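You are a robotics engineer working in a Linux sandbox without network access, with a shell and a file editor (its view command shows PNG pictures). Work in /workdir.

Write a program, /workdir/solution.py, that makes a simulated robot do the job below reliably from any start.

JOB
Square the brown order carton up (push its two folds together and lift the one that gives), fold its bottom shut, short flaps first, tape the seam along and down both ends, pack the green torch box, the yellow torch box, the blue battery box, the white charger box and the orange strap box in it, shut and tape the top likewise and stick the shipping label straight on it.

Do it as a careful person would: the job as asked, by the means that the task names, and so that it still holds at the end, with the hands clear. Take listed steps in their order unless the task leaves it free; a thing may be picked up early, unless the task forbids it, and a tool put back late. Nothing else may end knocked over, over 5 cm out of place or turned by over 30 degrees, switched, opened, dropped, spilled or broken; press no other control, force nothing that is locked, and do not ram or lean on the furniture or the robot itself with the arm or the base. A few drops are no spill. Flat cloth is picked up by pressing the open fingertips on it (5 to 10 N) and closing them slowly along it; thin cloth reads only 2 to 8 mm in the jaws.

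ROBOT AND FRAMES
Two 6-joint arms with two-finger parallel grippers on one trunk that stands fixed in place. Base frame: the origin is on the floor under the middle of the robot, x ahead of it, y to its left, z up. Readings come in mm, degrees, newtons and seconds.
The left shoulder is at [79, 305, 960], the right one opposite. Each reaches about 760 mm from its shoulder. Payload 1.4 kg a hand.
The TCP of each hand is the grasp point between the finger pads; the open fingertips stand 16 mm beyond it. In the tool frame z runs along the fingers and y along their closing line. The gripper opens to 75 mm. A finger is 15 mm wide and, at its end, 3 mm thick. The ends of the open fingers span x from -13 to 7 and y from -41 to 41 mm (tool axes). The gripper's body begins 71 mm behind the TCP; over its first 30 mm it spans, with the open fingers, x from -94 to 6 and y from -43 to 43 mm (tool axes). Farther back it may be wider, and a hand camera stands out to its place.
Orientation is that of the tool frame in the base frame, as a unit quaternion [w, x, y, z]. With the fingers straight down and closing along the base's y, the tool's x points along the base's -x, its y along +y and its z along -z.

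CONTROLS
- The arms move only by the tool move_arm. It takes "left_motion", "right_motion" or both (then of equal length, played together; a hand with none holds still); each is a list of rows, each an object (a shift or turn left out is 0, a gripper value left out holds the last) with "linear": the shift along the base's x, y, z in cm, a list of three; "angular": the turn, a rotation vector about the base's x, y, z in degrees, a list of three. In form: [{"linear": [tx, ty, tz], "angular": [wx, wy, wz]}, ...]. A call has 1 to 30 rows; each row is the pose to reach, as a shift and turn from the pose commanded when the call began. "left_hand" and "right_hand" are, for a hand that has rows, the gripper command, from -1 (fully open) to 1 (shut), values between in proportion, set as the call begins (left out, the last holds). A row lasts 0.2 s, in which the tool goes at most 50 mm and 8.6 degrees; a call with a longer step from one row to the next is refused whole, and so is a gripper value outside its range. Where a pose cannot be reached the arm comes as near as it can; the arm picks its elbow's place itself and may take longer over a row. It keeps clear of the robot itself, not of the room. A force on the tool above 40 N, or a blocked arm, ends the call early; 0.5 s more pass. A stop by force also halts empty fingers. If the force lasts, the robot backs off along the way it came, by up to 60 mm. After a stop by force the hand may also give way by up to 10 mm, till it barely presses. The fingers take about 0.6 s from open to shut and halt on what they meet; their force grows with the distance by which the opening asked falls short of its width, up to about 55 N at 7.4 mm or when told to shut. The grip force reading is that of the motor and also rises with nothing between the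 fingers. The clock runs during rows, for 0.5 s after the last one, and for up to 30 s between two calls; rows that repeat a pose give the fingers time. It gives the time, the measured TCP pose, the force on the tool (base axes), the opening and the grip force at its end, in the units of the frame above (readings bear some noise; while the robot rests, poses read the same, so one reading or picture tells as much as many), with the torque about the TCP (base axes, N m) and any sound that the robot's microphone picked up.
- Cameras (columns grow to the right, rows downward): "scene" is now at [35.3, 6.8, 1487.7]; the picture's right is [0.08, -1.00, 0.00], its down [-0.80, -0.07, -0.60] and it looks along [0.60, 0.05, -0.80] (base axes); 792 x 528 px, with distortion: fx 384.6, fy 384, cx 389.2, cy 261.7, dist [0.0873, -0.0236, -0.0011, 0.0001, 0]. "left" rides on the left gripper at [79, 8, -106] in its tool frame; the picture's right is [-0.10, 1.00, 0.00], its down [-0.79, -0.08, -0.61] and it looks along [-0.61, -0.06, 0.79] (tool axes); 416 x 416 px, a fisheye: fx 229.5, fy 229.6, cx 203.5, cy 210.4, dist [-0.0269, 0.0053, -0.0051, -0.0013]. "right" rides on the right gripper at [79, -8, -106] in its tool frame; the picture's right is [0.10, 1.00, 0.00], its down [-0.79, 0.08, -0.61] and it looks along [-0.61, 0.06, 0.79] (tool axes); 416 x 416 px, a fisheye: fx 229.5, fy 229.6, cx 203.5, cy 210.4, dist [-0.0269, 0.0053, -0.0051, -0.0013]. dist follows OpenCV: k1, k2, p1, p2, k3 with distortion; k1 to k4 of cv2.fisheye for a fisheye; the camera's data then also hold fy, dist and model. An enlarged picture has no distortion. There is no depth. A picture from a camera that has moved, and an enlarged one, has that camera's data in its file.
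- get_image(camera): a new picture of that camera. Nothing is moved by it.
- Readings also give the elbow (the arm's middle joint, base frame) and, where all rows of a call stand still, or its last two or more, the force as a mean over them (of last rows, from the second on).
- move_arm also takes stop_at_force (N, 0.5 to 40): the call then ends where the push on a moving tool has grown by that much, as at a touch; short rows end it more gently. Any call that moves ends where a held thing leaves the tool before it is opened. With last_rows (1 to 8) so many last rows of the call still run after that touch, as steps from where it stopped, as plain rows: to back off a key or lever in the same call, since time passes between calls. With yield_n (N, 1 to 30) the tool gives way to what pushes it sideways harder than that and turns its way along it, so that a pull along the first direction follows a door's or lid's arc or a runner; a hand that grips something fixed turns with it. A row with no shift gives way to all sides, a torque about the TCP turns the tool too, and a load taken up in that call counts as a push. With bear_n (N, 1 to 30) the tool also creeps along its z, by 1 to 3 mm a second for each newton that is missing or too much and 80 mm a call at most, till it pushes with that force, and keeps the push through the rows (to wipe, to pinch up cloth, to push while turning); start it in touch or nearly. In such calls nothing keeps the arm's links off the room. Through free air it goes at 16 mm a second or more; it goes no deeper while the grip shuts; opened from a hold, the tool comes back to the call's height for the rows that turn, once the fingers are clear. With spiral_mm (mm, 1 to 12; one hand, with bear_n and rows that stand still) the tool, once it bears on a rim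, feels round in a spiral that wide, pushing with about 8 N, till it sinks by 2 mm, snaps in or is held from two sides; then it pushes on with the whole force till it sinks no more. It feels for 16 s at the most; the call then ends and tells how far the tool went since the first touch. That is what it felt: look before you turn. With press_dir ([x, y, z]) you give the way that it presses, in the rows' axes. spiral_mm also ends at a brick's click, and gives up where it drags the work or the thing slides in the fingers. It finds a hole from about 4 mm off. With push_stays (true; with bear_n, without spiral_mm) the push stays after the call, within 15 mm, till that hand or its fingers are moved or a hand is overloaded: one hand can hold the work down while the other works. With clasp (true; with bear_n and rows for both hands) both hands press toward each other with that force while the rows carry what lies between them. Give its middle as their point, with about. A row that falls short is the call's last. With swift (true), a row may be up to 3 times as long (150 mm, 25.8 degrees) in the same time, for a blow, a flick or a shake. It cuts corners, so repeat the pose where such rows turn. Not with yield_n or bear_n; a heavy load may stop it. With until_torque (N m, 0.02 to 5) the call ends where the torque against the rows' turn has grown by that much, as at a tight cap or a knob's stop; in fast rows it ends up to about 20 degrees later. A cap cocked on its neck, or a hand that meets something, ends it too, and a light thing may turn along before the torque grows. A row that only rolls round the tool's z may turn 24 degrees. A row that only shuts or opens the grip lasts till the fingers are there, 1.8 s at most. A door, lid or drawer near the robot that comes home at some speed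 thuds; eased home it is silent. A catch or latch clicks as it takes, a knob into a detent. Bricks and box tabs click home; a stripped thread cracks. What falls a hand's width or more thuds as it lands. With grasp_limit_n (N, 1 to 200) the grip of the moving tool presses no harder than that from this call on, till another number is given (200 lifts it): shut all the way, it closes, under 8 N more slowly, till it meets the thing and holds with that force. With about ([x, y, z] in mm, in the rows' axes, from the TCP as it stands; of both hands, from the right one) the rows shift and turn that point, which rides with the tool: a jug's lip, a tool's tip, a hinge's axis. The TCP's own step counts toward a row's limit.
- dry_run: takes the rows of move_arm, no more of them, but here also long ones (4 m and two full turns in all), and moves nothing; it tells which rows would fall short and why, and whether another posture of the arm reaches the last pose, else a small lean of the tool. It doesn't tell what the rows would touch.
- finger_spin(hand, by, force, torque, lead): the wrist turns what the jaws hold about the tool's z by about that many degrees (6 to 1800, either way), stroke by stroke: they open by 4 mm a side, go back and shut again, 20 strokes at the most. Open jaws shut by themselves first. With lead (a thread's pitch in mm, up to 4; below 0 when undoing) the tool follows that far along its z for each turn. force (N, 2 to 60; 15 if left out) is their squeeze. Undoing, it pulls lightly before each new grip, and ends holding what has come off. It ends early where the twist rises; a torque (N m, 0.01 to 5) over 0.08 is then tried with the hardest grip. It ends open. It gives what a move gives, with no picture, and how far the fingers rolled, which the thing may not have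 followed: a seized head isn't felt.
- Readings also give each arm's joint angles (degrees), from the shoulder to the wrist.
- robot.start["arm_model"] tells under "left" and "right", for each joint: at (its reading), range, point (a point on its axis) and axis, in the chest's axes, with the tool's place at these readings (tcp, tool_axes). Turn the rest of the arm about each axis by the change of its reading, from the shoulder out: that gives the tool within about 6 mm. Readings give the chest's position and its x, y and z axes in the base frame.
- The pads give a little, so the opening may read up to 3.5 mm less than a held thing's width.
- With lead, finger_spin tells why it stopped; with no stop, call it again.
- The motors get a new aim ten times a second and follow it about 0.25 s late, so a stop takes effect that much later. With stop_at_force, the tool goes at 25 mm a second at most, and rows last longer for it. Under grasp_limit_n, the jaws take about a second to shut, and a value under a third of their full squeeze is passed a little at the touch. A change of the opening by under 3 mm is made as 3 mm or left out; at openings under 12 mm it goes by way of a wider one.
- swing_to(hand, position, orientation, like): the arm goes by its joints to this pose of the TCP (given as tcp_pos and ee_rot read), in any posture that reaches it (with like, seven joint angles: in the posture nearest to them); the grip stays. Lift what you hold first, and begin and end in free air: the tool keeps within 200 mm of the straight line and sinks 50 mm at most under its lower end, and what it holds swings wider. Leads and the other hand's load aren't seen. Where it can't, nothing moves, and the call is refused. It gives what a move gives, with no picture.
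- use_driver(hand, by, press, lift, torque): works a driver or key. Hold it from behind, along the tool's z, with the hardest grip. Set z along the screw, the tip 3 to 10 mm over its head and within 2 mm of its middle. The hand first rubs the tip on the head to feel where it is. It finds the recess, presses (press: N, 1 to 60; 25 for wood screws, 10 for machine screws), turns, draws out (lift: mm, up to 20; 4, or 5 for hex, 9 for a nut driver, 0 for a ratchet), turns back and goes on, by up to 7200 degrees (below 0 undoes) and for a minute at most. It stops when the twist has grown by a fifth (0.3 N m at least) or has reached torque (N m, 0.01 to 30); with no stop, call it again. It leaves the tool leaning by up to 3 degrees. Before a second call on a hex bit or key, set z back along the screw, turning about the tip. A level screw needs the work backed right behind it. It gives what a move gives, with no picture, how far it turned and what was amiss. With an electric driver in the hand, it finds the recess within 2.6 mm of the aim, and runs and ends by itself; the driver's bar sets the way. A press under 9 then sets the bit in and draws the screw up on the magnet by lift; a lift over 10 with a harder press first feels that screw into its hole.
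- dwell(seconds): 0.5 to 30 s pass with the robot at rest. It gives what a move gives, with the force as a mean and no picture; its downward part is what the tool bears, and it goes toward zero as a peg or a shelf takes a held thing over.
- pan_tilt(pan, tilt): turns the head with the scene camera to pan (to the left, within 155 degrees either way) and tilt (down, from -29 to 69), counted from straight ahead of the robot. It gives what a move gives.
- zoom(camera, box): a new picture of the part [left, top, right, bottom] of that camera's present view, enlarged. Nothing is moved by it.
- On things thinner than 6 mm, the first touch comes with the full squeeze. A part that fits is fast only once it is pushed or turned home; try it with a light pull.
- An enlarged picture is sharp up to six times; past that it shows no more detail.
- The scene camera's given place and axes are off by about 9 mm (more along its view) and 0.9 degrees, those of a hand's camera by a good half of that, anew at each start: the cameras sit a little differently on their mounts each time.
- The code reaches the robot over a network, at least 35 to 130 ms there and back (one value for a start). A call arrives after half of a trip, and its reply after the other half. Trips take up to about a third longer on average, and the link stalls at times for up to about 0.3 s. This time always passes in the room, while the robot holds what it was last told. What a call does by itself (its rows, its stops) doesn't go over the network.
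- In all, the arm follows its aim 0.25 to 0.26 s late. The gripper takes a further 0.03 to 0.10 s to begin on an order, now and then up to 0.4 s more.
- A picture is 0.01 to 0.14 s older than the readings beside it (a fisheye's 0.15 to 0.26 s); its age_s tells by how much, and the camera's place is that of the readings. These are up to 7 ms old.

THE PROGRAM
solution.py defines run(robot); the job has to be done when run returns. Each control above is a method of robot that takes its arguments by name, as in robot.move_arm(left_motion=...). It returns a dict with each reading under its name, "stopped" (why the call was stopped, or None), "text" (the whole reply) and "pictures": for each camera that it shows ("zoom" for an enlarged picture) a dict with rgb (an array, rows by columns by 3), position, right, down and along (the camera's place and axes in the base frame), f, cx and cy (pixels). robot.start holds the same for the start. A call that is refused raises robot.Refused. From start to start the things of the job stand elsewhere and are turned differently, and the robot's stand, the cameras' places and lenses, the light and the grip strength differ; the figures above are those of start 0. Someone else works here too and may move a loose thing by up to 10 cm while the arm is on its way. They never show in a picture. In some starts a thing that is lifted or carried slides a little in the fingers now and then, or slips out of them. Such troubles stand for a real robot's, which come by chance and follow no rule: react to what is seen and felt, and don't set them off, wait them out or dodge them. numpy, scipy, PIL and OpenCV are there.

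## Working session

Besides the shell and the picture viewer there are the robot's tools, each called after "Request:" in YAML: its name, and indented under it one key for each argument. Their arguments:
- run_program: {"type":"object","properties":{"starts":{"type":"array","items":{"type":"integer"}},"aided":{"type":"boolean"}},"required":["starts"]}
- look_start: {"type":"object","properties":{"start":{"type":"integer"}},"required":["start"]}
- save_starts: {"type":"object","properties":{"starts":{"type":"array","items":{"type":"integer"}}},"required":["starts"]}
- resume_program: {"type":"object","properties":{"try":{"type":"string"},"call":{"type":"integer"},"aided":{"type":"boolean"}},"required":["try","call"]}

Start 0 reads:
clock: 0.0
left_tcp_pos: [329.5, 389.3, 974.9]
left_ee_rot: [-0.003, 0.002, 1.0, 0.0]
left_ft_force: [-0.9, 1.2, 0.0]
left_moment: [0.02, -0.02, -0.05]
left_grip_width: 75.0
left_gripper_force: 0.1
left_joint angles: [-15.8, 12.0, 0.0, 92.5, 75.8, 90.1, -16.1]
left_elbow: [132.0, 319.7, 1218.0]
right_tcp_pos: [273.1, -1.9, 975.4]
right_ee_rot: [0.003, -0.002, 1.0, 0.0]
right_ft_force: [-0.2, -0.9, -0.1]
right_moment: [-0.02, -0.01, -0.02]
right_grip_width: 75.0
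right_gripper_force: 0.0
right_joint angles: [49.3, 27.5, 0.0, 71.4, 81.0, 90.2, 49.1]
right_elbow: [152.0, -193.1, 1194.0]
chest position: [-0.0, 0.1, 960.0]
chest axes: [[1.0, 0.0, 0.0], [0.0, 1.0, 0.0], [0.0, 0.0, 1.0]]
head pan, tilt: [4.8, 53.2]
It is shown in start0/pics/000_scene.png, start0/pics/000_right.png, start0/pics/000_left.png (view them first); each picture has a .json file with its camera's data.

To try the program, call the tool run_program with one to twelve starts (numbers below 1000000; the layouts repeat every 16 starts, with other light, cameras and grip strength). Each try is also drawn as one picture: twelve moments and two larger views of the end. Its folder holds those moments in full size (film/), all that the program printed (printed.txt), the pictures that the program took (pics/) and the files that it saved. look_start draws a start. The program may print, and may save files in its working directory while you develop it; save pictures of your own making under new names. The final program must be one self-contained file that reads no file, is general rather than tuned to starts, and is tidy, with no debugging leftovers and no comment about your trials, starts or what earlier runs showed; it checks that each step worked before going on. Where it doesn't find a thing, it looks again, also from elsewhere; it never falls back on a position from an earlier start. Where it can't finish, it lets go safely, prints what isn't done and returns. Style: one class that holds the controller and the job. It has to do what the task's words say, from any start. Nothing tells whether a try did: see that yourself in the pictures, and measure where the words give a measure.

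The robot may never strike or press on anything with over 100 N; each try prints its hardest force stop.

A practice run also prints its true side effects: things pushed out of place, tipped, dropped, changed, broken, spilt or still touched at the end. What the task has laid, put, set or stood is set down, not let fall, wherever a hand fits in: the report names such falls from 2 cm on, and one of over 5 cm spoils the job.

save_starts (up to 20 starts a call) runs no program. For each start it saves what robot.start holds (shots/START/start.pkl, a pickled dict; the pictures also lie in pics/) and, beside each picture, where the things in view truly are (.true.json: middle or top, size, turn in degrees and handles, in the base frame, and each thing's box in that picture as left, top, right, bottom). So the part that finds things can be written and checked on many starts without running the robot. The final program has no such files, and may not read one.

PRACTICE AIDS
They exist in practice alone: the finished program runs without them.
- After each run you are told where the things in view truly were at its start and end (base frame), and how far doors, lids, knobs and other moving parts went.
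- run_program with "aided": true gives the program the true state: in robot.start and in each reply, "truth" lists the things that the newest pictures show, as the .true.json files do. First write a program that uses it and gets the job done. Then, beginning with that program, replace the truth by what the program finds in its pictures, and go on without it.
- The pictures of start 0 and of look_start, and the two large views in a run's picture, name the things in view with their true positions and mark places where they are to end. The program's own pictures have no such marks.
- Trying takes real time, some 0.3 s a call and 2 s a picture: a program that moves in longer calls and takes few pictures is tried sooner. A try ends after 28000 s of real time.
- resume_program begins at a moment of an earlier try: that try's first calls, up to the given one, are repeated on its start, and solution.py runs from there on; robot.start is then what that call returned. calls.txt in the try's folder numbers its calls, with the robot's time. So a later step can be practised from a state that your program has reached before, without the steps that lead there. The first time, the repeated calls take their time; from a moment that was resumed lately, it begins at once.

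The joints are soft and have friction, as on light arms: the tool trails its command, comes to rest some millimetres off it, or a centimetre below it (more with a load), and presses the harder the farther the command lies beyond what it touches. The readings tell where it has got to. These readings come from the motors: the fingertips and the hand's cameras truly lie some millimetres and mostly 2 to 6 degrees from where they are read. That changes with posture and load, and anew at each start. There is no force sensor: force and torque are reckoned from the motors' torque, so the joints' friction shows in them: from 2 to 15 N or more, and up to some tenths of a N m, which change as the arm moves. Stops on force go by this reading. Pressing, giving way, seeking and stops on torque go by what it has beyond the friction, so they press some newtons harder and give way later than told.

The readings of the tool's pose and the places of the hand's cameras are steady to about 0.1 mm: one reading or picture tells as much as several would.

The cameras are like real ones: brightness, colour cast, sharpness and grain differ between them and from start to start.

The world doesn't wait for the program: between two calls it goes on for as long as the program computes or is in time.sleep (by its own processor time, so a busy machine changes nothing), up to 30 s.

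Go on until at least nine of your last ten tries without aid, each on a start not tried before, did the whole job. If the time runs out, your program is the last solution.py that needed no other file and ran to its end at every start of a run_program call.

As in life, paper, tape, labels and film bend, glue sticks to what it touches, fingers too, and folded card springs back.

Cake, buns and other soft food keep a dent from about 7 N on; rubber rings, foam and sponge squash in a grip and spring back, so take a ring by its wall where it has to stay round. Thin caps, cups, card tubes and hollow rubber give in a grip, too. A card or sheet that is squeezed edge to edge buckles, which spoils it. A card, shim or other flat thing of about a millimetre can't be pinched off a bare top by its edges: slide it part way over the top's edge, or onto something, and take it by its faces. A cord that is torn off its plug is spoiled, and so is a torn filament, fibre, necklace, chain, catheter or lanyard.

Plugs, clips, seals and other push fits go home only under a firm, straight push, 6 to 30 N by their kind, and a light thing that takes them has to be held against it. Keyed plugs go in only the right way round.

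```bash
cd /workdir; ls -laR . | head -50; nproc; free -g; python3 -c "import cv2, numpy, scipy; print(cv2.__version__, numpy.__version__, scipy.__version__)"; python3 --version
```

```text
.:
total 16
drwxr-xr-x  4 agent agent 4096 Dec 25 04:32 .
drwxr-xr-x 22 root  root  4096 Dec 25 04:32 ..
drwxr-xr-x  2 agent agent 4096 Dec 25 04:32 pics
drwxr-xr-x  3 agent agent 4096 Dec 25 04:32 start0

./pics:
total 8
drwxr-xr-x 2 agent agent 4096 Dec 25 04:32 .
drwxr-xr-x 4 agent agent 4096 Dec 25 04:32 ..

./start0:
total 12
drwxr-xr-x 3 agent agent 4096 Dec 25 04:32 .
drwxr-xr-x 4 agent agent 4096 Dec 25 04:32 ..
drwxr-xr-x 2 agent agent 4096 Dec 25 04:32 pics

./start0/pics:
total 1052
drwxr-xr-x 2 agent agent   4096 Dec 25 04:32 .
drwxr-xr-x 3 agent agent   4096 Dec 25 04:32 ..
-rw-r--r-- 1 agent agent    275 Jan  1  1970 000_left.json
-rw-r--r-- 1 agent agent 285084 Jan  1  1970 000_left.png
-rw-r--r-- 1 agent agent    273 Jan  1  1970 000_right.json
-rw-r--r-- 1 agent agent 251800 Jan  1  1970 000_right.png
-rw-r--r-- 1 agent agent    272 Jan  1  1970 000_scene.json
-rw-r--r-- 1 agent agent 514888 Jan  1  1970 000_scene.png
2
               total        used        free      shared  buff/cache   available
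Mem:               3           0           3           0           0           3
Swap:              0           0           0
4.12.0 2.3.5 1.16.1
Python 3.13.15
```

View /workdir/start0/pics/000_scene.png

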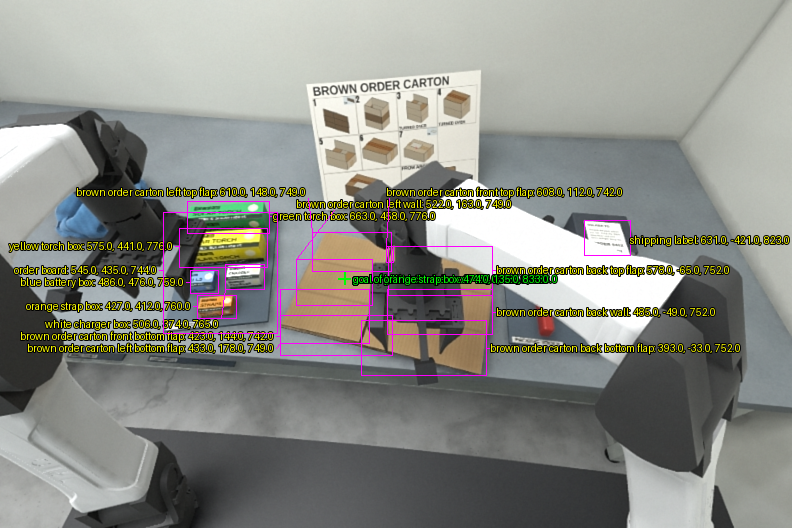

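View /workdir/start0/pics/000_right.png

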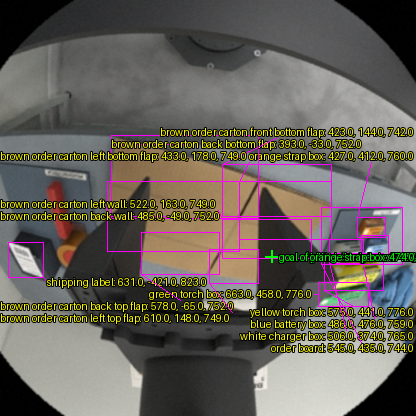

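View /workdir/start0/pics/000_left.png

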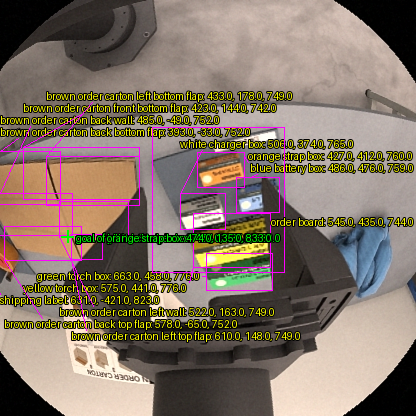

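Request:
save_starts:
  starts: [0,1,2,3,4,5,6,7,8,9,10,11,12,13,14,15]

```text
shots/0: start.pkl, pics/000_scene.true.json, pics/000_right.true.json, pics/000_left.true.json
shots/1: start.pkl, pics/000_scene.true.json, pics/000_right.true.json, pics/000_left.true.json
shots/2: start.pkl, pics/000_scene.true.json, pics/000_right.true.json, pics/000_left.true.json
shots/3: start.pkl, pics/000_scene.true.json, pics/000_right.true.json, pics/000_left.true.json
shots/4: start.pkl, pics/000_scene.true.json, pics/000_right.true.json, pics/000_left.true.json
shots/5: start.pkl, pics/000_scene.true.json, pics/000_right.true.json, pics/000_left.true.json
shots/6: start.pkl, pics/000_scene.true.json, pics/000_right.true.json, pics/000_left.true.json
shots/7: start.pkl, pics/000_scene.true.json, pics/000_right.true.json, pics/000_left.true.json
shots/8: start.pkl, pics/000_scene.true.json, pics/000_right.true.json, pics/000_left.true.json
shots/9: start.pkl, pics/000_scene.true.json, pics/000_right.true.json, pics/000_left.true.json
shots/10: start.pkl, pics/000_scene.true.json, pics/000_right.true.json, pics/000_left.true.json
shots/11: start.pkl, pics/000_scene.true.json, pics/000_right.true.json, pics/000_left.true.json
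shots/12: start.pkl, pics/000_scene.true.json, pics/000_right.true.json, pics/000_left.true.json
shots/13: start.pkl, pics/000_scene.true.json, pics/000_right.true.json, pics/000_left.true.json
shots/14: start.pkl, pics/000_scene.true.json, pics/000_right.true.json, pics/000_left.true.json
shots/15: start.pkl, pics/000_scene.true.json, pics/000_right.true.json, pics/000_left.true.json
```

```bash
cd /workdir; cat start0/pics/*.json
```

```text
{"position": [250.8, 397.4, 1081.9], "right": [0.1008, 0.9949, 0.0005], "down": [0.7897, -0.0803, 0.6082], "along": [0.6052, -0.0609, -0.7938], "f": 229.5, "cx": 203.5, "cy": 210.4, "fy": 229.6, "dist": [-0.0269, 0.0053, -0.0051, -0.0013], "model": "fisheye", "age_s": 0.176}{"position": [193.5, -9.9, 1081.6], "right": [-0.1014, 0.9949, 0.0004], "down": [0.7835, 0.0796, 0.6163], "along": [0.6131, 0.0628, -0.7874], "f": 229.5, "cx": 203.5, "cy": 210.4, "fy": 229.6, "dist": [-0.0269, 0.0053, -0.0051, -0.0013], "model": "fisheye", "age_s": 0.176}{"position": [35.3, 6.8, 1487.7], "right": [0.0833, -0.9965, 0.0], "down": [-0.7978, -0.0667, -0.5992], "along": [0.5971, 0.0499, -0.8006], "f": 384.6, "cx": 389.2, "cy": 261.7, "fy": 384.0, "dist": [0.0873, -0.0236, -0.0011, 0.0001, 0], "model": "radial", "age_s": 0.031}
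```

```bash
cd /workdir; ls -R shots/0; cat shots/0/pics/000_scene.true.json; echo; python3 -c "
import pickle
d=pickle.load(open('shots/0/start.pkl','rb'))
for k,v in d.items():
    if k=='pictures':
        for c,p in v.items(): print(c,{a:(b.shape if a=='rgb' else b) for a,b in p.items()})
    else: print(k,v)
"
```

```text
shots/0:
pics
start.pkl

shots/0/pics:
000_left.json
000_left.png
000_left.true.json
000_right.json
000_right.png
000_right.true.json
000_scene.json
000_scene.png
000_scene.true.json
{"time_s": 0.0, "things": [{"name": "green torch box", "centre": [663.0, 458.0, 776.0], "size": [172.0, 56.0, 56.0], "yaw": -79.0, "tilt": 0, "foot_top_z": [748.0, 804.0], "box": [187, 201, 269, 233]}, {"name": "brown order carton inside", "top": [474.0, 135.0, 833.0], "size": [238.0, 168.0], "yaw": -100.0}, {"name": "yellow torch box", "centre": [575.0, 441.0, 776.0], "size": [172.0, 56.0, 56.0], "yaw": -79.0, "tilt": 0, "foot_top_z": [748.0, 804.0], "box": [179, 228, 267, 267]}, {"name": "blue battery box", "centre": [486.0, 476.0, 759.0], "size": [72.0, 40.0, 22.0], "yaw": -79.0, "tilt": 0, "foot_top_z": [748.0, 770.0], "box": [190, 270, 218, 293]}, {"name": "white charger box", "centre": [506.0, 374.0, 765.0], "size": [70.0, 40.0, 34.0], "yaw": -79.0, "tilt": 0, "foot_top_z": [748.0, 782.0], "box": [225, 264, 264, 289]}, {"name": "orange strap box", "centre": [427.0, 412.0, 760.0], "size": [66.0, 36.0, 24.0], "yaw": -79.0, "tilt": 0, "foot_top_z": [748.0, 772.0], "box": [197, 295, 236, 318]}, {"name": "shipping label", "centre": [631.0, -421.0, 823.0], "size": [76.0, 114.0, 0.0], "yaw": -92.0, "tilt": 0, "foot_top_z": [822.0, 824.0], "box": [584, 220, 630, 255]}, {"name": "brown order carton back bottom flap", "centre": [393.0, -33.0, 752.0], "handles": [[349.0,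 -67.0, 752.0]], "moves": "turns", "axis": [-0.17, -0.99, 0.0], "pivot": [438.0, -41.0, 752.0], "now": 0.0, "shut_open": [90.0, 0.0], "box": [361, 320, 486, 375]}, {"name": "brown order carton back wall", "centre": [485.0, -49.0, 752.0], "moves": "turns", "axis": [-0.99, 0.17, 0.0], "pivot": [464.0, -172.0, 750.0], "now": 178.0, "shut_open": [90.0, 0.0], "box": [387, 289, 492, 334]}, {"name": "brown order carton front bottom flap", "centre": [423.0, 144.0, 742.0], "handles": [[393.0, 191.0, 742.0]], "moves": "turns", "axis": [0.17, 0.99, 0.0], "pivot": [468.0, 136.0, 742.0], "now": 0.0, "shut_open": [90.0, 0.0], "box": [280, 315, 392, 355]}, {"name": "order board", "centre": [545.0, 435.0, 744.0], "size": [210.0, 320.0, 8.0], "yaw": -79.0, "tilt": 0, "foot_top_z": [740.0, 748.0], "box": [163, 212, 277, 333]}, {"name": "brown order carton left bottom flap", "centre": [433.0, 178.0, 749.0], "handles": [[391.0, 156.0, 750.0]], "moves": "turns", "axis": [-0.17, -0.98, 0.03], "pivot": [478.0, 170.0, 749.0], "now": 0.0, "shut_open": [90.0, 0.0], "box": [280, 289, 369, 343]}, {"name": "brown order carton left wall", "centre": [522.0, 163.0, 749.0], "moves": "turns", "axis": [-0.99, 0.17, 0.0], "pivot": [506.0, 74.0, 750.0], "now": 2.0, "shut_open": [90.0, 0.0], "box": [296, 259, 372, 305]}, {"name": "brown order carton back top flap", "centre": [578.0, -65.0, 752.0], "handles": [[614.0, -71.0, 752.0]], "moves": "turns", "axis": [0.17, 0.99, 0.0], "pivot": [533.0, -57.0, 752.0], "now": 0.0, "shut_open": [90.0, 0.0], "box": [388, 246, 492, 295]}, {"name": "brown order carton front top flap", "centre": [608.0, 112.0, 742.0], "handles": [[645.0, 106.0, 742.0]], "moves": "turns", "axis": [-0.17, -0.99, 0.0], "pivot": [563.0, 120.0, 742.0], "now": 0.0, "shut_open": [90.0, 0.0], "box":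 [386, 246, 393, 262]}, {"name": "brown order carton left top flap", "centre": [610.0, 148.0, 749.0], "handles": [[647.0, 141.0, 749.0]], "moves": "turns", "axis": [0.17, 0.98, -0.03], "pivot": [565.0, 155.0, 749.0], "now": 0.0, "shut_open": [90.0, 0.0], "box": [312, 232, 391, 271]}]}
stopped None
text clock: 0.0
left_tcp_pos: [329.5, 389.3, 974.9]
left_ee_rot: [-0.003, 0.002, 1.0, 0.0]
left_ft_force: [-0.9, 1.2, 0.0]
left_moment: [0.02, -0.02, -0.05]
left_grip_width: 75.0
left_gripper_force: 0.1
left_joint angles: [-15.8, 12.0, 0.0, 92.5, 75.8, 90.1, -16.1]
left_elbow: [132.0, 319.7, 1218.0]
right_tcp_pos: [273.1, -1.9, 975.4]
right_ee_rot: [0.003, -0.002, 1.0, 0.0]
right_ft_force: [-0.2, -0.9, -0.1]
right_moment: [-0.02, -0.01, -0.02]
right_grip_width: 75.0
right_gripper_force: 0.0
right_joint angles: [49.3, 27.5, 0.0, 71.4, 81.0, 90.2, 49.1]
right_elbow: [152.0, -193.1, 1194.0]
chest position: [-0.0, 0.1, 960.0]
chest axes: [[1.0, 0.0, 0.0], [0.0, 1.0, 0.0], [0.0, 0.0, 1.0]]
head pan, tilt: [4.8, 53.2]
clock 0.0
left_tcp_pos [329.5, 389.3, 974.9]
left_ee_rot [-0.003, 0.002, 1.0, 0.0]
left_ft_force [-0.9, 1.2, 0.0]
left_moment [0.02, -0.02, -0.05]
left_grip_width 75.0
left_gripper_force 0.1
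left_joint angles [-15.8, 12.0, 0.0, 92.5, 75.8, 90.1, -16.1]
left_elbow [132.0, 319.7, 1218.0]
right_tcp_pos [273.1, -1.9, 975.4]
right_ee_rot [0.003, -0.002, 1.0, 0.0]
right_ft_force [-0.2, -0.9, -0.1]
right_moment [-0.02, -0.01, -0.02]
right_grip_width 75.0
right_gripper_force 0.0
right_joint angles [49.3, 27.5, 0.0, 71.4, 81.0, 90.2, 49.1]
right_elbow [152.0, -193.1, 1194.0]
chest position [-0.0, 0.1, 960.0]
chest axes [[1.0, 0.0, 0.0], [0.0, 1.0, 0.0], [0.0, 0.0, 1.0]]
head pan, tilt [4.8, 53.2]
scene {'position': array([  35.3,    6.8, 1487.7]), 'right': array([ 0.0833, -0.9965,  0.    ]), 'down': array([-0.7978, -0.0667, -0.5992]), 'along': array([ 0.5971,  0.0499, -0.8006]), 'f': 384.6, 'cx': 389.2, 'cy': 261.7, 'fy': 384.0, 'dist': array([ 0.0873, -0.0236, -0.0011,  0.0001,  0.    ]), 'model': 'radial', 'age_s': 0.031, 'rgb': (528, 792, 3)}
right {'position': array([ 193.5,   -9.9, 1081.6]), 'right': array([-1.014e-01,  9.949e-01,  4.000e-04]), 'down': array([0.7835, 0.0796, 0.6163]), 'along': array([ 0.6131,  0.0628, -0.7874]), 'f': 229.5, 'cx': 203.5, 'cy': 210.4, 'fy': 229.6, 'dist': array([-0.0269,  0.0053, -0.0051, -0.0013]), 'model': 'fisheye', 'age_s': 0.176, 'rgb': (416, 416, 3)}
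left {'position': array([ 250.8,  397.4, 1081.9]), 'right': array([1.008e-01, 9.949e-01, 5.000e-04]), 'down': array([ 0.7897, -0.0803,  0.6082]), 'along': array([ 0.6052, -0.0609, -0.7938]), 'f': 229.5, 'cx': 203.5, 'cy': 210.4, 'fy': 229.6, 'dist': array([-0.0269,  0.0053, -0.0051, -0.0013]), 'model': 'fisheye', 'age_s': 0.176, 'rgb': (416, 416, 3)}
arm_model {'left': {'at': [-15.82, 12.01, 0.0, 92.47, 75.81, 90.12, -16.06], 'range': [[-148.0, 173.0], [-88.0, 118.0], [0.0, 0.0], [2.0, 175.0], [-88.0, 88.0], [2.0, 178.0], [-118.0, 118.0]], 'point': [[60.0, 300.0, -40.9], [79.2, 305.4, 0.0], [79.2, 305.4, 0.0], [132.1, 320.4, 258.2], [374.8, 389.2, 255.1], [412.4, 399.8, 180.9], [374.2, 389.1, 145.8]], 'axis': [[0.0, 0.0, -1.0], [-0.2726, 0.9621, 0.0], [0.0, 0.0, 0.0], [-0.2726, 0.9621, 0.0], [-0.2726, 0.9621, 0.0], [0.9621, 0.2726, -0.005], [0.0054, -0.0007, 1.0]], 'slides': [False, False, False, False, False, False, False], 'tcp': [329.5, 389.4, 15.0], 'tool_axes': [[-1.0, 0.0041, 0.0054], [0.0041, 1.0, 0.0007], [-0.0054, 0.0007, -1.0]]}, 'right': {'at': [49.28, 27.46, 0.0, 71.38, 80.97, 90.18, 49.11], 'range': [[-148.0, 173.0], [-88.0, 118.0], [0.0, 0.0], [2.0, 175.0], [-88.0, 88.0], [2.0, 178.0], [-118.0, 118.0]], 'point': [[60.0, -300.0, -40.9], [73.0, -284.8, 0.0], [73.0, -284.8, 0.0], [152.4, -192.6, 234.3], [316.4, -2.1, 255.9], [342.3, 28.0, 182.1], [316.7, -1.9, 146.6]], 'axis': [[0.0, 0.0, 1.0], [-0.7579, 0.6524, 0.0], [0.0, 0.0, 0.0], [-0.7579, 0.6524, 0.0], [-0.7579, 0.6524, 0.0], [-0.6524, -0.7579, -0.0034], [0.0046, 0.0005, -1.0]], 'slides': [False, False, False, False, False, False, False], 'tcp': [273.3, -2.0, 15.4], 'tool_axes': [[-1.0, -0.0029, -0.0046], [-0.0029, 1.0, 0.0005], [0.0046, 0.0005, -1.0]]}}
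```

View /workdir/shots/0/pics/000_scene.png

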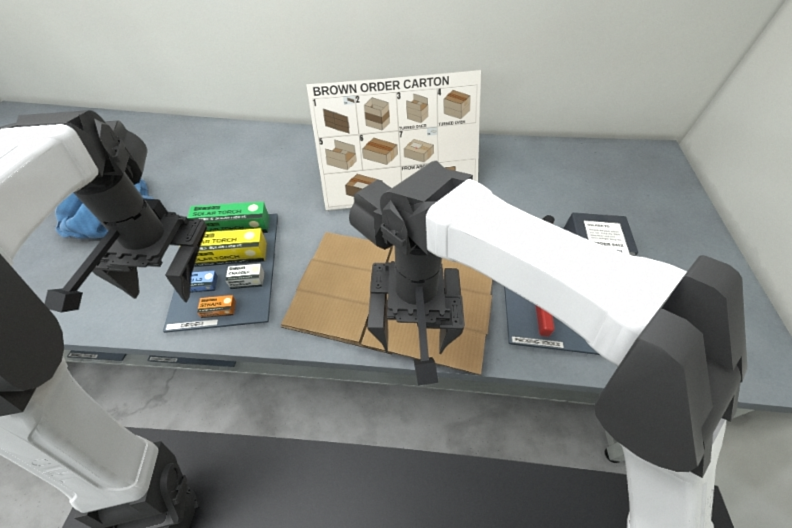

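```bash
cd /workdir; mkdir -p tmp; python3 -c "
import cv2, numpy as np
for part in range(2):
    ims=[cv2.imread(f'shots/{i}/pics/000_scene.png')[40:420,0:792] for i in range(part*8,part*8+8)]
    rows=[np.hstack(ims[i*2:i*2+2]) for i in range(4)]
    cv2.imwrite(f'tmp/all{part}.png',np.vstack(rows))
"
python3 -c "
import json,pickle
for i in range(16):
    th={}
    for c in ['scene','left','right']:
        for t in json.load(open(f'shots/{i}/pics/000_{c}.true.json'))['things']: th[t['name']]=t
    d=pickle.load(open(f'shots/{i}/start.pkl','rb'))
    print(i,d['left_tcp_pos'],d['right_tcp_pos'],d['head pan, tilt'],d['chest position'])
    for n,t in th.items():
        if 'flap' in n: continue
        print('   ',n,t.get('centre',t.get('top')),t.get('size'),t.get('yaw'),t.get('pivot',''),t.get('now',''))
" | head -150
```

```text
0 [329.5, 389.3, 974.9] [273.1, -1.9, 975.4] [4.8, 53.2] [-0.0, 0.1, 960.0]
    green torch box [663.0, 458.0, 776.0] [172.0, 56.0, 56.0] -79.0  
    brown order carton inside [474.0, 135.0, 833.0] [238.0, 168.0] -100.0  
    yellow torch box [575.0, 441.0, 776.0] [172.0, 56.0, 56.0] -79.0  
    blue battery box [486.0, 476.0, 759.0] [72.0, 40.0, 22.0] -79.0  
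    white charger box [506.0, 374.0, 765.0] [70.0, 40.0, 34.0] -79.0  
    orange strap box [427.0, 412.0, 760.0] [66.0, 36.0, 24.0] -79.0  
    shipping label [631.0, -421.0, 823.0] [76.0, 114.0, 0.0] -92.0  
    brown order carton back wall [485.0, -49.0, 752.0] None None [464.0, -172.0, 750.0] 178.0
    order board [545.0, 435.0, 744.0] [210.0, 320.0, 8.0] -79.0  
    brown order carton left wall [522.0, 163.0, 749.0] None None [506.0, 74.0, 750.0] 2.0
1 [290.8, 362.9, 975.7] [268.5, 49.2, 974.2] [3.9, 57.5] [0.0, 0.0, 960.0]
    brown order carton [391.0, 179.0, 742.0] [250.0, 96.0, 4.0] -83.0  
    green torch box [487.0, 437.0, 776.0] [172.0, 56.0, 56.0] 117.0  
    brown order carton inside [349.0, 174.0, 833.0] [238.0, 168.0] -83.0  
    yellow torch box [567.0, 478.0, 776.0] [172.0, 56.0, 56.0] 117.0  
    blue battery box [662.0, 467.0, 759.0] [72.0, 40.0, 22.0] 117.0  
    white charger box [616.0, 560.0, 765.0] [70.0, 40.0, 34.0] 117.0  
    orange strap box [702.0, 545.0, 760.0] [66.0, 36.0, 24.0] 117.0  
    shipping label [542.0, -360.0, 823.0] [76.0, 114.0, 0.0] -85.0  
    brown order carton back wall [414.0, 1.0, 752.0] None None [431.0, -123.0, 750.0] 178.0
    brown order carton left wall [386.0, 214.0, 749.0] None None [398.0, 125.0, 750.0] 2.0
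2 [157.8, 540.9, 975.3] [268.9, 56.3, 973.9] [18.0, 55.8] [0.2, 0.2, 960.0]
    green torch box [382.0, 493.0, 776.0] [172.0, 56.0, 56.0] 100.0  
    brown order carton inside [408.0, 226.0, 833.0] [238.0, 168.0] -80.0  
    yellow torch box [471.0, 509.0, 776.0] [172.0, 56.0, 56.0] 100.0  
    blue battery box [559.0, 472.0, 759.0] [72.0, 40.0, 22.0] 100.0  
    white charger box [540.0, 575.0, 765.0] [70.0, 40.0, 34.0] 100.0  
    orange strap box [618.0, 536.0, 760.0] [66.0, 36.0, 24.0] 100.0  
    shipping label [568.0, -322.0, 823.0] [76.0, 114.0, 0.0] -95.0  
    brown order carton back wall [480.0, 56.0, 752.0] None None [502.0, -67.0, 750.0] 178.0
    brown order carton left wall [443.0, 268.0, 749.0] None None [459.0, 179.0, 750.0] 2.0
    red tape gun [515.0, -161.0, 777.0] [307.0, 125.0, 58.0] -5.0  
    order board [500.0, 515.0, 744.0] [210.0, 320.0, 8.0] 100.0  
3 [183.4, 529.5, 974.6] [272.8, 9.6, 974.4] [6.6, 47.1] [0.1, 0.1, 959.9]
    green torch box [641.0, 411.0, 776.0] [172.0, 56.0, 56.0] -104.0  
    brown order carton inside [487.0, 130.0, 833.0] [238.0, 168.0] -90.0  
    yellow torch box [554.0, 433.0, 776.0] [172.0, 56.0, 56.0] -104.0  
    blue battery box [489.0, 503.0, 759.0] [72.0, 40.0, 22.0] -104.0  
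    white charger box [464.0, 402.0, 765.0] [70.0, 40.0, 34.0] -104.0  
    orange strap box [409.0, 469.0, 760.0] [66.0, 36.0, 24.0] -104.0  
    shipping label [625.0, -410.0, 823.0] [76.0, 114.0, 0.0] -90.0  
    brown order carton back wall [529.0, -50.0, 752.0] None None [529.0, -175.0, 750.0] 178.0
    brown order carton left wall [529.0, 165.0, 749.0] None None [529.0, 75.0, 750.0] 2.0
    order board [525.0, 440.0, 744.0] [210.0, 320.0, 8.0] -104.0  
4 [209.0, 513.3, 975.0] [271.5, -16.5, 975.2] [-5.8, 59.9] [-0.0, -0.0, 960.0]
    green torch box [758.0, 442.0, 776.0] [172.0, 56.0, 56.0] -66.0  
    brown order carton inside [467.0, 75.0, 833.0] [238.0, 168.0] -86.0  
    yellow torch box [676.0, 405.0, 776.0] [172.0, 56.0, 56.0] -66.0  
    blue battery box [582.0, 420.0, 759.0] [72.0, 40.0, 22.0] -66.0  
    white charger box [625.0, 325.0, 765.0] [70.0, 40.0, 34.0] -66.0  
    orange strap box [540.0, 344.0, 760.0] [66.0, 36.0, 24.0] -66.0  
    shipping label [552.0, -481.0, 823.0] [76.0, 114.0, 0.0] -97.0  
    brown order carton back wall [523.0, -101.0, 752.0] None None [533.0, -225.0, 750.0] 178.0
    brown order carton left wall [507.0, 114.0, 749.0] None None [514.0, 24.0, 750.0] 2.0
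    red tape gun [504.0, -319.0, 777.0] [307.0, 125.0, 58.0] -7.0  
5 [171.3, 533.5, 974.7] [272.5, -5.6, 974.5] [12.7, 49.4] [-0.0, -0.0, 960.0]
    brown order carton [440.0, 131.0, 742.0] [250.0, 96.0, 4.0] -71.0  
    green torch box [596.0, 436.0, 776.0] [172.0, 56.0, 56.0] -94.0  
    brown order carton inside [400.0, 117.0, 833.0] [238.0, 168.0] -71.0  
    yellow torch box [507.0, 442.0, 776.0] [172.0, 56.0, 56.0] -94.0  
    blue battery box [430.0, 500.0, 759.0] [72.0, 40.0, 22.0] -94.0  
    white charger box [423.0, 396.0, 765.0] [70.0, 40.0, 34.0] -94.0  
    orange strap box [357.0, 453.0, 760.0] [66.0, 36.0, 24.0] -94.0  
    shipping label [575.0, -410.0, 823.0] [76.0, 114.0, 0.0] -90.0  
    brown order carton back wall [497.0, -40.0, 752.0] None None [537.0, -158.0, 750.0] 178.0
    brown order carton left wall [429.0, 164.0, 749.0] None None [458.0, 79.0, 750.0] 2.0
6 [266.2, 292.1, 1002.0] [304.8, -380.9, 972.5] [1.5, 61.4] [-0.1, 0.1, 960.1]
    green torch box [328.0, 423.0, 776.0] [172.0, 56.0, 56.0] 72.0  
    brown order carton inside [362.0, 75.0, 833.0] [238.0, 168.0] -77.0  
    yellow torch box [413.0, 395.0, 776.0] [172.0, 56.0, 56.0] 72.0  
    blue battery box [474.0, 321.0, 759.0] [72.0, 40.0, 22.0] 72.0  
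    white charger box [506.0, 420.0, 765.0] [70.0, 40.0, 34.0] 72.0  
    orange strap box [556.0, 349.0, 760.0] [66.0, 36.0, 24.0] 72.0  
    shipping label [517.0, -468.0, 823.0] [76.0, 114.0, 0.0] -93.0  
    packing tools board [456.0, -395.0, 744.0] [270.0, 340.0, 8.0] -93.0  
    red tape gun [458.0, -309.0, 777.0] [307.0, 125.0, 58.0] -3.0  
    label feeder [543.0, -469.0, 785.0] [120.0, 118.0, 75.0] -93.0  
    order board [442.0, 386.0, 744.0] [210.0, 320.0, 8.0] 72.0  
    brown order carton left wall [395.0, 119.0, 749.0] None None [415.0, 31.0, 750.0] 2.0
7 [295.5, 331.2, 1017.9] [271.2, -24.7, 975.2] [-2.1, 54.5] [0.0, 0.1, 959.8]
    green torch box [536.0, 411.0, 776.0] [172.0, 56.0, 56.0] 97.0  
    brown order carton inside [394.0, 126.0, 833.0] [238.0, 168.0] -81.0  
    yellow torch box [626.0, 422.0, 776.0] [172.0, 56.0, 56.0] 97.0  
    blue battery box [711.0, 380.0, 759.0] [72.0, 40.0, 22.0] 97.0  
    white charger box [699.0, 483.0, 765.0] [70.0, 40.0, 34.0] 97.0  
    orange strap box [775.0, 440.0, 760.0] [66.0, 36.0, 24.0] 97.0  
    shipping label [559.0, -421.0, 823.0] [76.0, 114.0, 0.0] -95.0  
    brown order carton back wall [464.0, -45.0, 752.0] None None [484.0, -169.0, 750.0] 178.0
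    brown order carton left wall [430.0, 167.0, 749.0] None None [445.0, 78.0, 750.0] 2.0
    red tape gun [507.0, -260.0, 777.0] [307.0, 125.0, 58.0] -5.0  
8 [158.7, 543.2, 1011.5] [272.0, 13.3, 976.6] [8.8, 54.7] [0.1, 0.1, 959.9]
    green torch box [645.0, 503.0, 776.0] [172.0, 56.0, 56.0] -95.0  
    brown order carton inside [377.0, 236.0, 833.0] [238.0, 168.0] -95.0  
    yellow torch box [555.0, 511.0, 776.0] [172.0, 56.0, 56.0] -95.0  
    blue battery box [480.0, 570.0, 759.0] [72.0, 40.0, 22.0] -95.0  
    white charger box [471.0, 467.0, 765.0] [70.0, 40.0, 34.0] -95.0  
    orange strap box [405.0, 525.0, 760.0] [66.0, 36.0, 24.0] -95.0  
    shipping label [470.0, -363.0, 823.0] [76.0, 114.0, 0.0] -90.0  
    brown order carton back wall [404.0, 53.0, 752.0] None None [393.0, -72.0, 750.0] 178.0
    red tape gun [403.0, -208.0, 777.0] [307.0, 125.0, 58.0] 0.0  
    brown order carton left wall [422.0, 267.0, 749.0] None None [415.0, 177.0, 750.0] 2.0
    packing tools board [405.0, -293.0, 744.0] [270.0, 340.0, 8.0] -90.0  
9 [325.7, 365.5, 975.4] [272.5, 3.3, 974.7] [3.9, 59.0] [0.1, -0.1, 959.8]
    brown order carton [399.0, 126.0, 742.0] [250.0, 96.0, 4.0] -87.0  
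    green torch box [551.0, 375.0, 776.0] [172.0, 56.0, 56.0] -128.0  
    brown order carton inside [357.0, 124.0, 833.0] [238.0, 168.0] -87.0  
    yellow torch box [480.0, 431.0, 776.0] [172.0, 56.0, 56.0] -128.0  
    blue battery box [450.0, 521.0, 759.0] [72.0, 40.0, 22.0] -128.0  
    white charger box [385.0, 440.0, 765.0] [70.0, 40.0, 34.0] -128.0  
    orange strap box [363.0, 524.0, 760.0] [66.0, 36.0, 24.0] -128.0  
    shipping label [488.0, -412.0, 823.0] [76.0, 114.0, 0.0] -83.0  
    brown order carton back wall [407.0, -54.0, 752.0] None None [413.0, -178.0, 750.0] 178.0
    order board [457.0, 449.0, 744.0] [210.0, 320.0, 8.0] -128.0  
    brown order carton left wall [397.0, 161.0, 749.0] None None [402.0, 71.0, 750.0] 2.0
10 [157.9, 541.2, 1025.2] [272.8, 1.0, 974.8] [7.5, 52.1] [-0.1, -0.1, 960.1]
    green torch box [430.0, 571.0, 776.0] [172.0, 56.0, 56.0] 71.0  
    brown order carton inside [461.0, 220.0, 833.0] [238.0, 168.0] -78.0  
    yellow torch box [515.0, 542.0, 776.0] [172.0, 56.0, 56.0] 71.0  
    blue battery box [574.0, 467.0, 759.0] [72.0, 40.0, 22.0] 71.0  
    white charger box [608.0, 565.0, 765.0] [70.0, 40.0, 34.0] 71.0  
    orange strap box [657.0, 493.0, 760.0] [66.0, 36.0, 24.0] 71.0  
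    shipping label [631.0, -324.0, 823.0] [76.0, 114.0, 0.0] -91.0  
    brown order carton back wall [540.0, 53.0, 752.0] None None [566.0, -69.0, 750.0] 178.0
    brown order carton left wall [495.0, 263.0, 749.0] None None [514.0, 175.0, 750.0] 2.0
    red tape gun [568.0, -167.0, 777.0] [307.0, 125.0, 58.0] -1.0  
11 [170.5, 535.0, 976.1] [272.1, 5.0, 996.7] [6.8, 53.3] [-0.1, -0.0, 960.1]
    green torch box [569.0, 613.0, 776.0] [172.0, 56.0, 56.0] 5.0  
    brown order carton inside [474.0, 174.0, 833.0] [238.0, 168.0] -91.0  
    yellow torch box [576.0, 523.0, 776.0] [172.0, 56.0, 56.0] 5.0  
    blue battery box [531.0, 439.0, 759.0] [72.0, 40.0, 22.0] 5.0  
    white charger box [635.0, 448.0, 765.0] [70.0, 40.0, 34.0] 5.0  
    orange strap box [589.0, 373.0, 760.0] [66.0, 36.0, 24.0] 5.0  
    shipping label [563.0, -381.0, 823.0] [76.0, 114.0, 0.0] -96.0  
    brown order carton back wall [513.0, -6.0, 752.0] None None [511.0, -131.0, 750.0] 178.0
    brown order carton left wall [517.0, 209.0, 749.0] None None [515.0, 119.0, 750.0] 2.0
    red tape gun [512.0, -220.0, 777.0] [307.0, 125.0, 58.0] -6.0  
12 [184.9, 526.3, 976.0] [271.8, -17.1, 975.3] [1.4, 55.5] [-0.1, -0.0, 959.9]
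    brown order carton [413.0, 77.0, 742.0] [250.0, 96.0, 4.0] -101.0  
    green torch box [554.0, 423.0, 776.0] [172.0, 56.0, 56.0] -79.0  
    brown order carton inside [372.0, 85.0, 833.0] [238.0, 168.0] -101.0  
    yellow torch box [466.0, 405.0, 776.0] [172.0, 56.0, 56.0] -79.0  
    blue battery box [377.0, 440.0, 759.0] [72.0, 40.0, 22.0] -79.0  
    white charger box [398.0, 338.0, 765.0] [70.0, 40.0, 34.0] -79.0  
    orange strap box [319.0, 375.0, 760.0] [66.0, 36.0, 24.0] -79.0  
    shipping label [529.0, -464.0, 823.0] [76.0, 114.0, 0.0] -92.0  
    brown order carton back wall [378.0, -100.0, 752.0] None None [355.0, -223.0, 750.0] 178.0
    brown order carton left wall [420.0, 111.0, 749.0] None None [402.0, 23.0, 750.0] 2.0
13 [179.5, 538.2, 973.6] [273.2, -5.8, 975.3] [5.2, 53.0] [-0.0, -0.2, 960.0]
    green torch box [682.0, 429.0, 776.0] [172.0, 56.0, 56.0] -109.0  
```

View /workdir/tmp/all0.png

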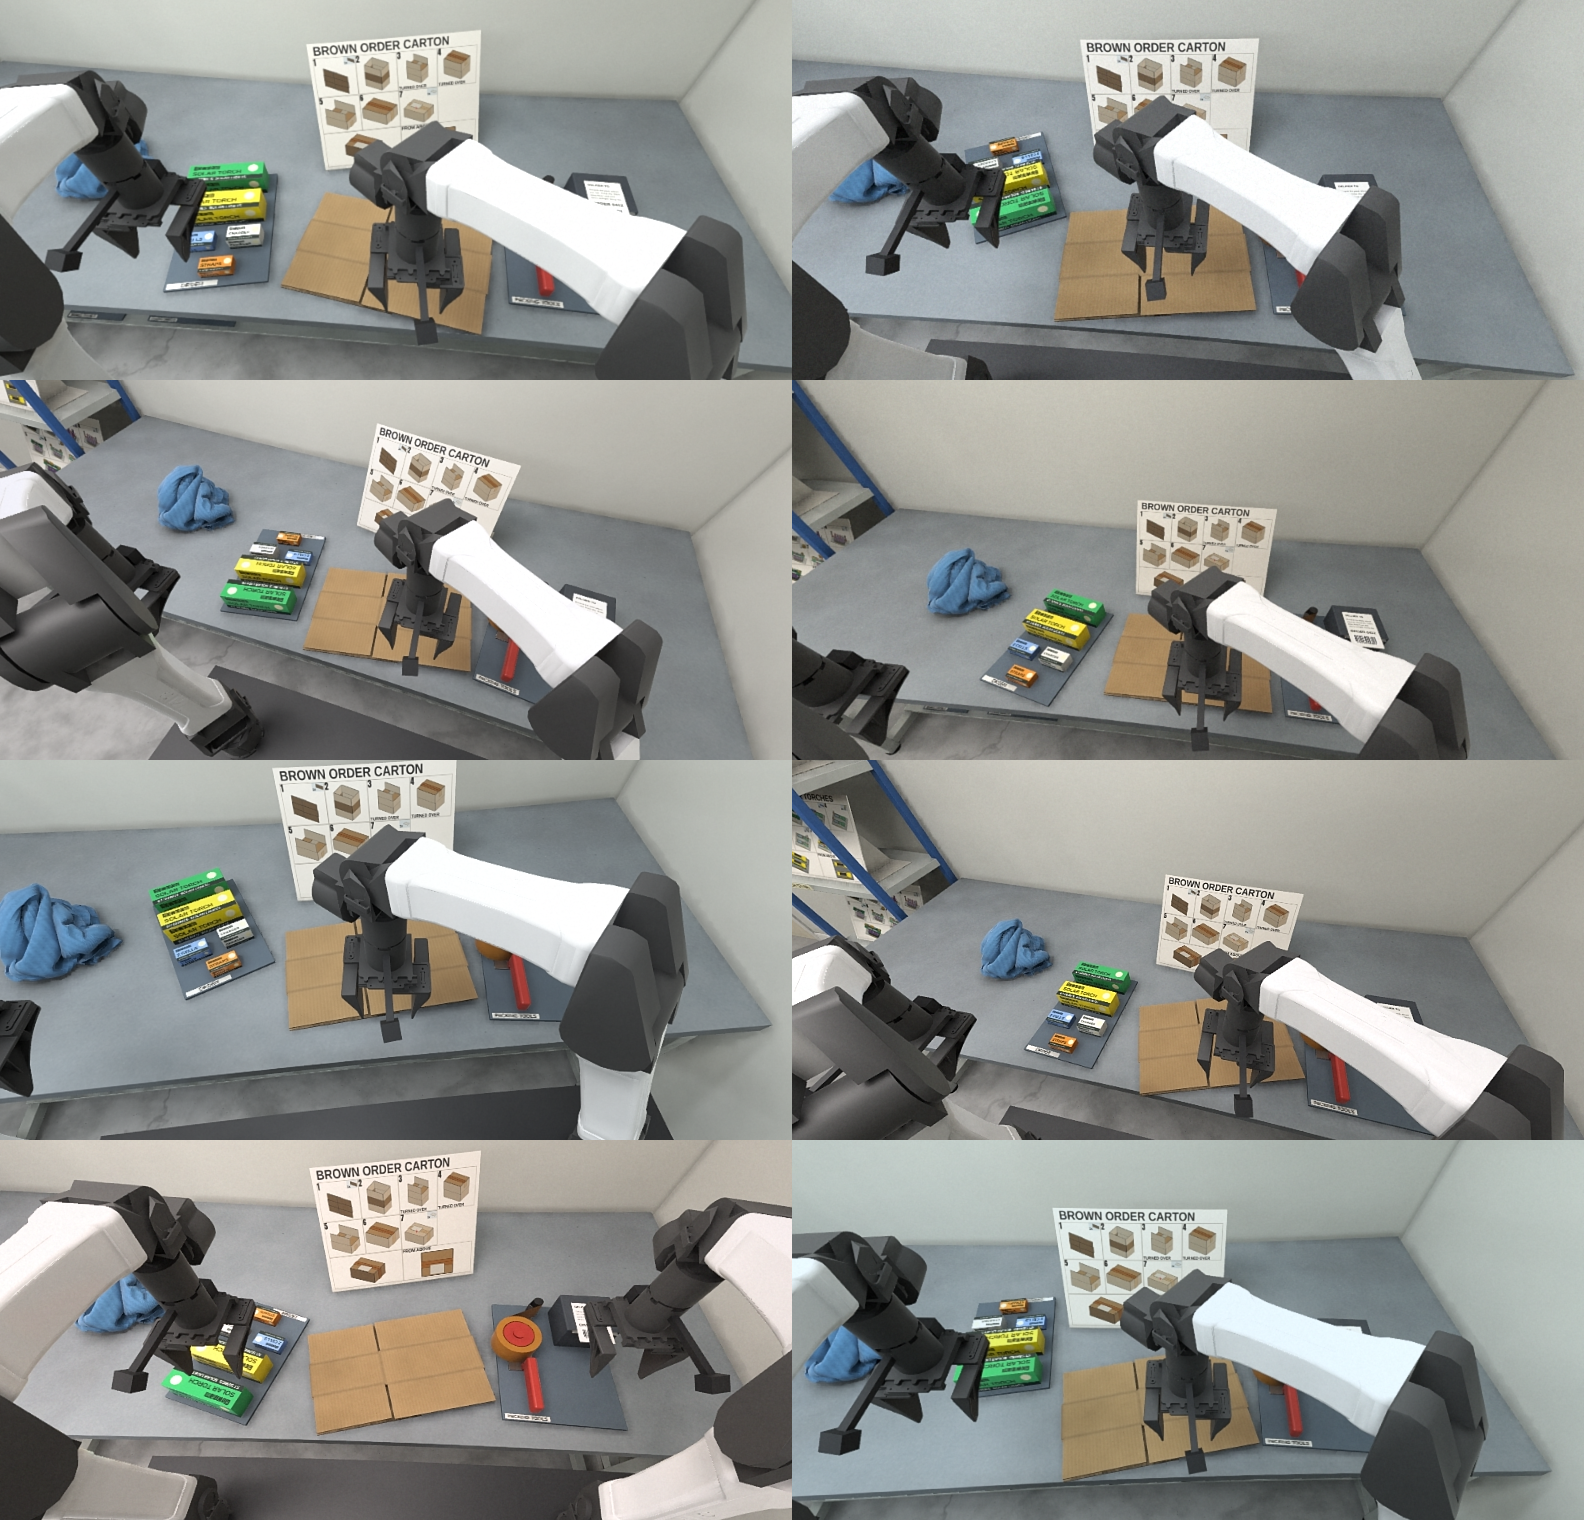

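View /workdir/tmp/all1.png

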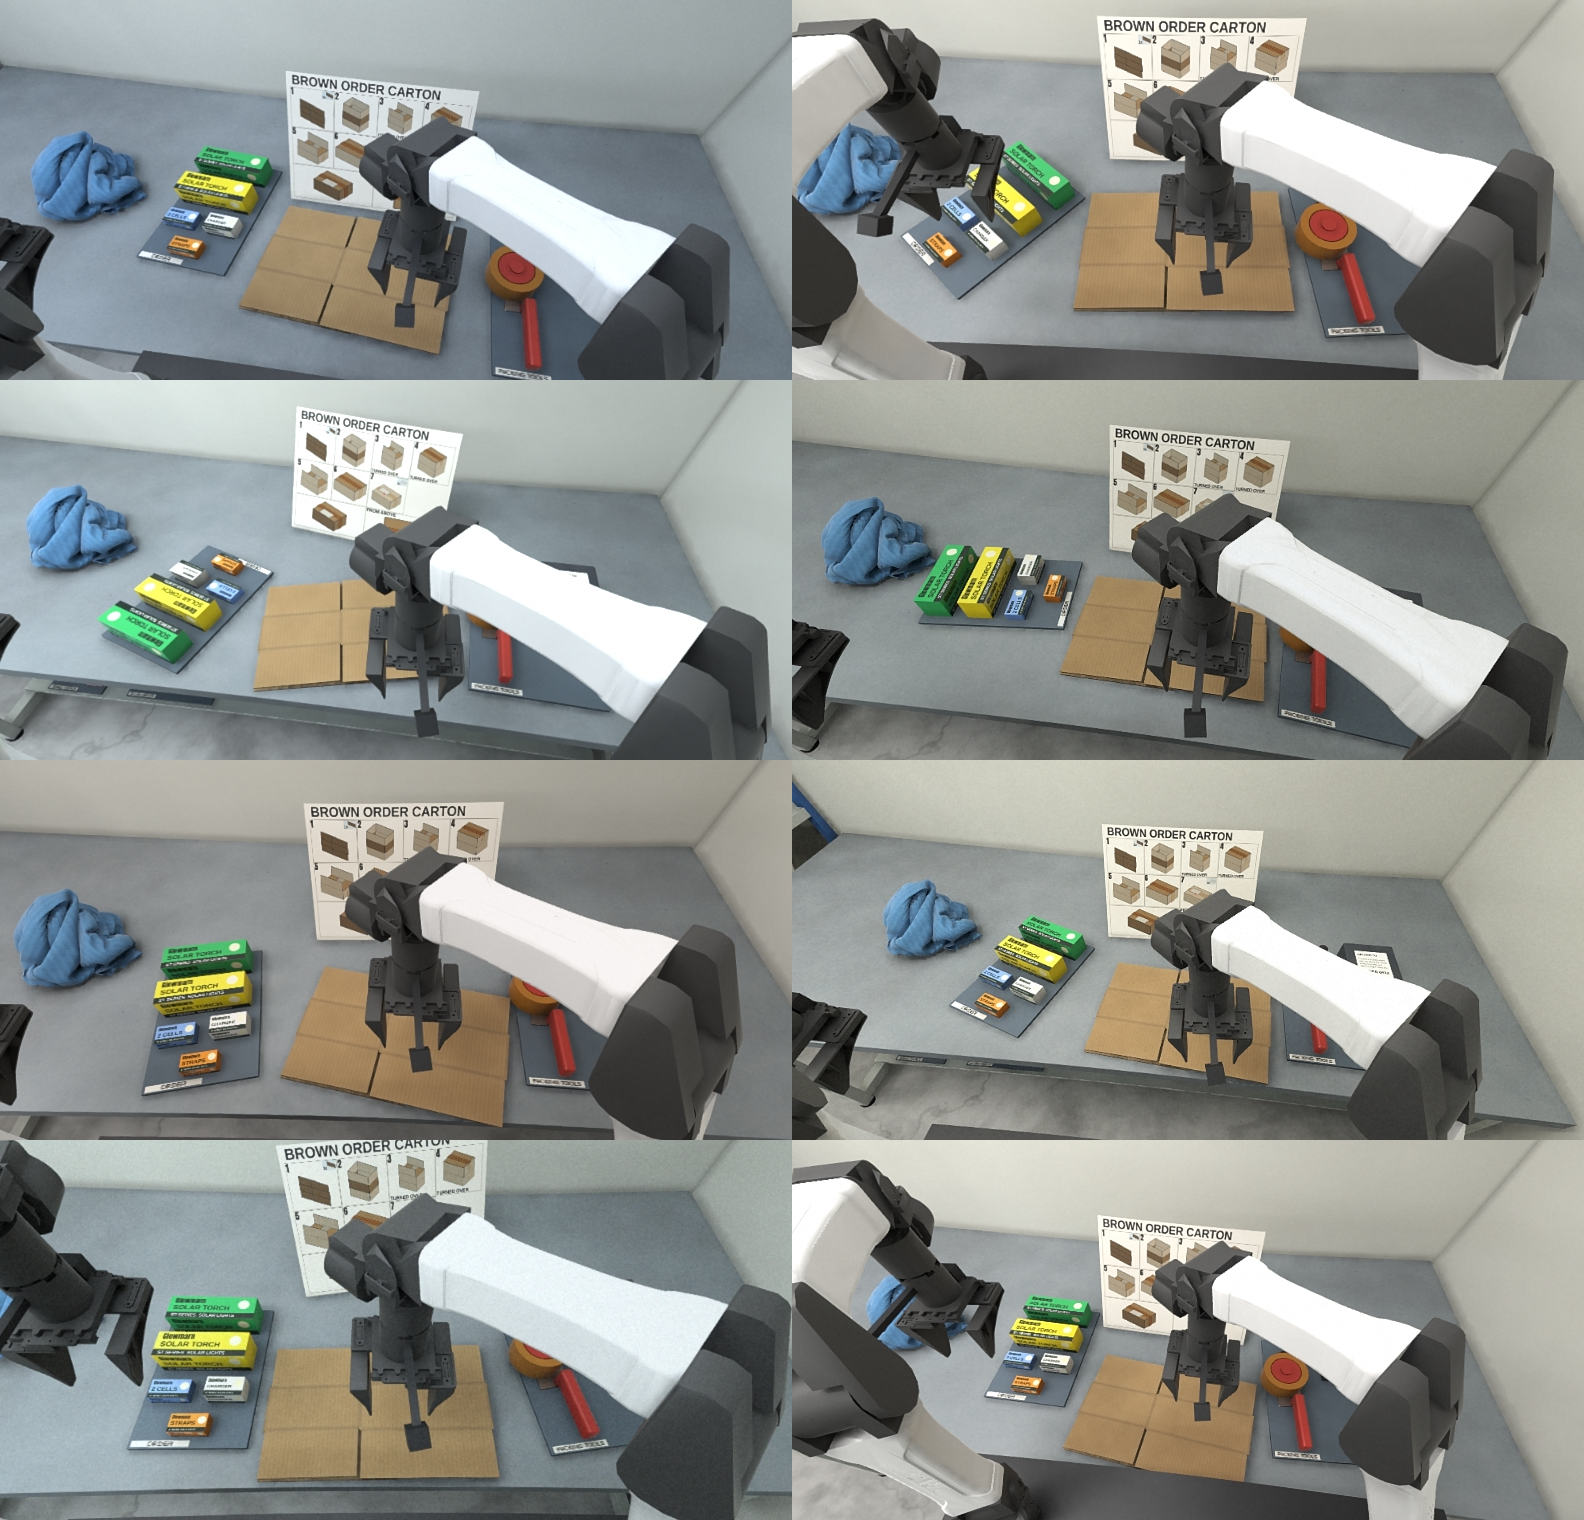

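```bash
cd /workdir; cat > solution.py <<'EOF'
import numpy as np, cv2, json
def proj(p, X):
    d=np.array(X,float)-p['position']
    x=d@p['right']/(d@p['along']); y=d@p['down']/(d@p['along'])
    r2=x*x+y*y; k=p['dist']; s=1+k[0]*r2+k[1]*r2*r2
    return p['cx']+p['f']*x*s, p['cy']+p['f']*y*s
def run(robot):
    s=robot.start
    print(json.dumps(s.get('truth'),default=str))
    def rows(d,n): return [{"linear":[v*(i+1)/n/10 for v in d]} for i in range(n)]
    dl=np.array([200,520,1050])-np.array(s['left_tcp_pos']); dr=np.array([200,-520,1050])-np.array(s['right_tcp_pos'])
    r=robot.move_arm(left_motion=rows(dl,14),right_motion=rows(dr,14))
    print(r['text']); print(r.keys(), r['pictures'].keys())
    r=robot.get_image(camera='scene')
    print(r['text'])
    print(json.dumps(r.get('truth'),default=str))
    p=r['pictures']['scene']
    def z(X,w):
        u,v=proj(p,X)
        r=robot.zoom(camera='scene',box=[int(u-w),int(v-w*2/3),int(u+w),int(v+w*2/3)])
        q=r['pictures']['zoom']; print({k:(v.shape if k=='rgb' else v) for k,v in q.items()})
    u,v=395,80
    for b in ([305,10,405,90],[390,10,490,90],[305,80,405,160],[390,80,490,160]):
        robot.zoom(camera='scene',box=b)
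    z([500,-309,777],66); z([420,-309,777],66); z([543,-469,800],66); z([420,0,750],130)
EOF
```

```text
(no output)
```

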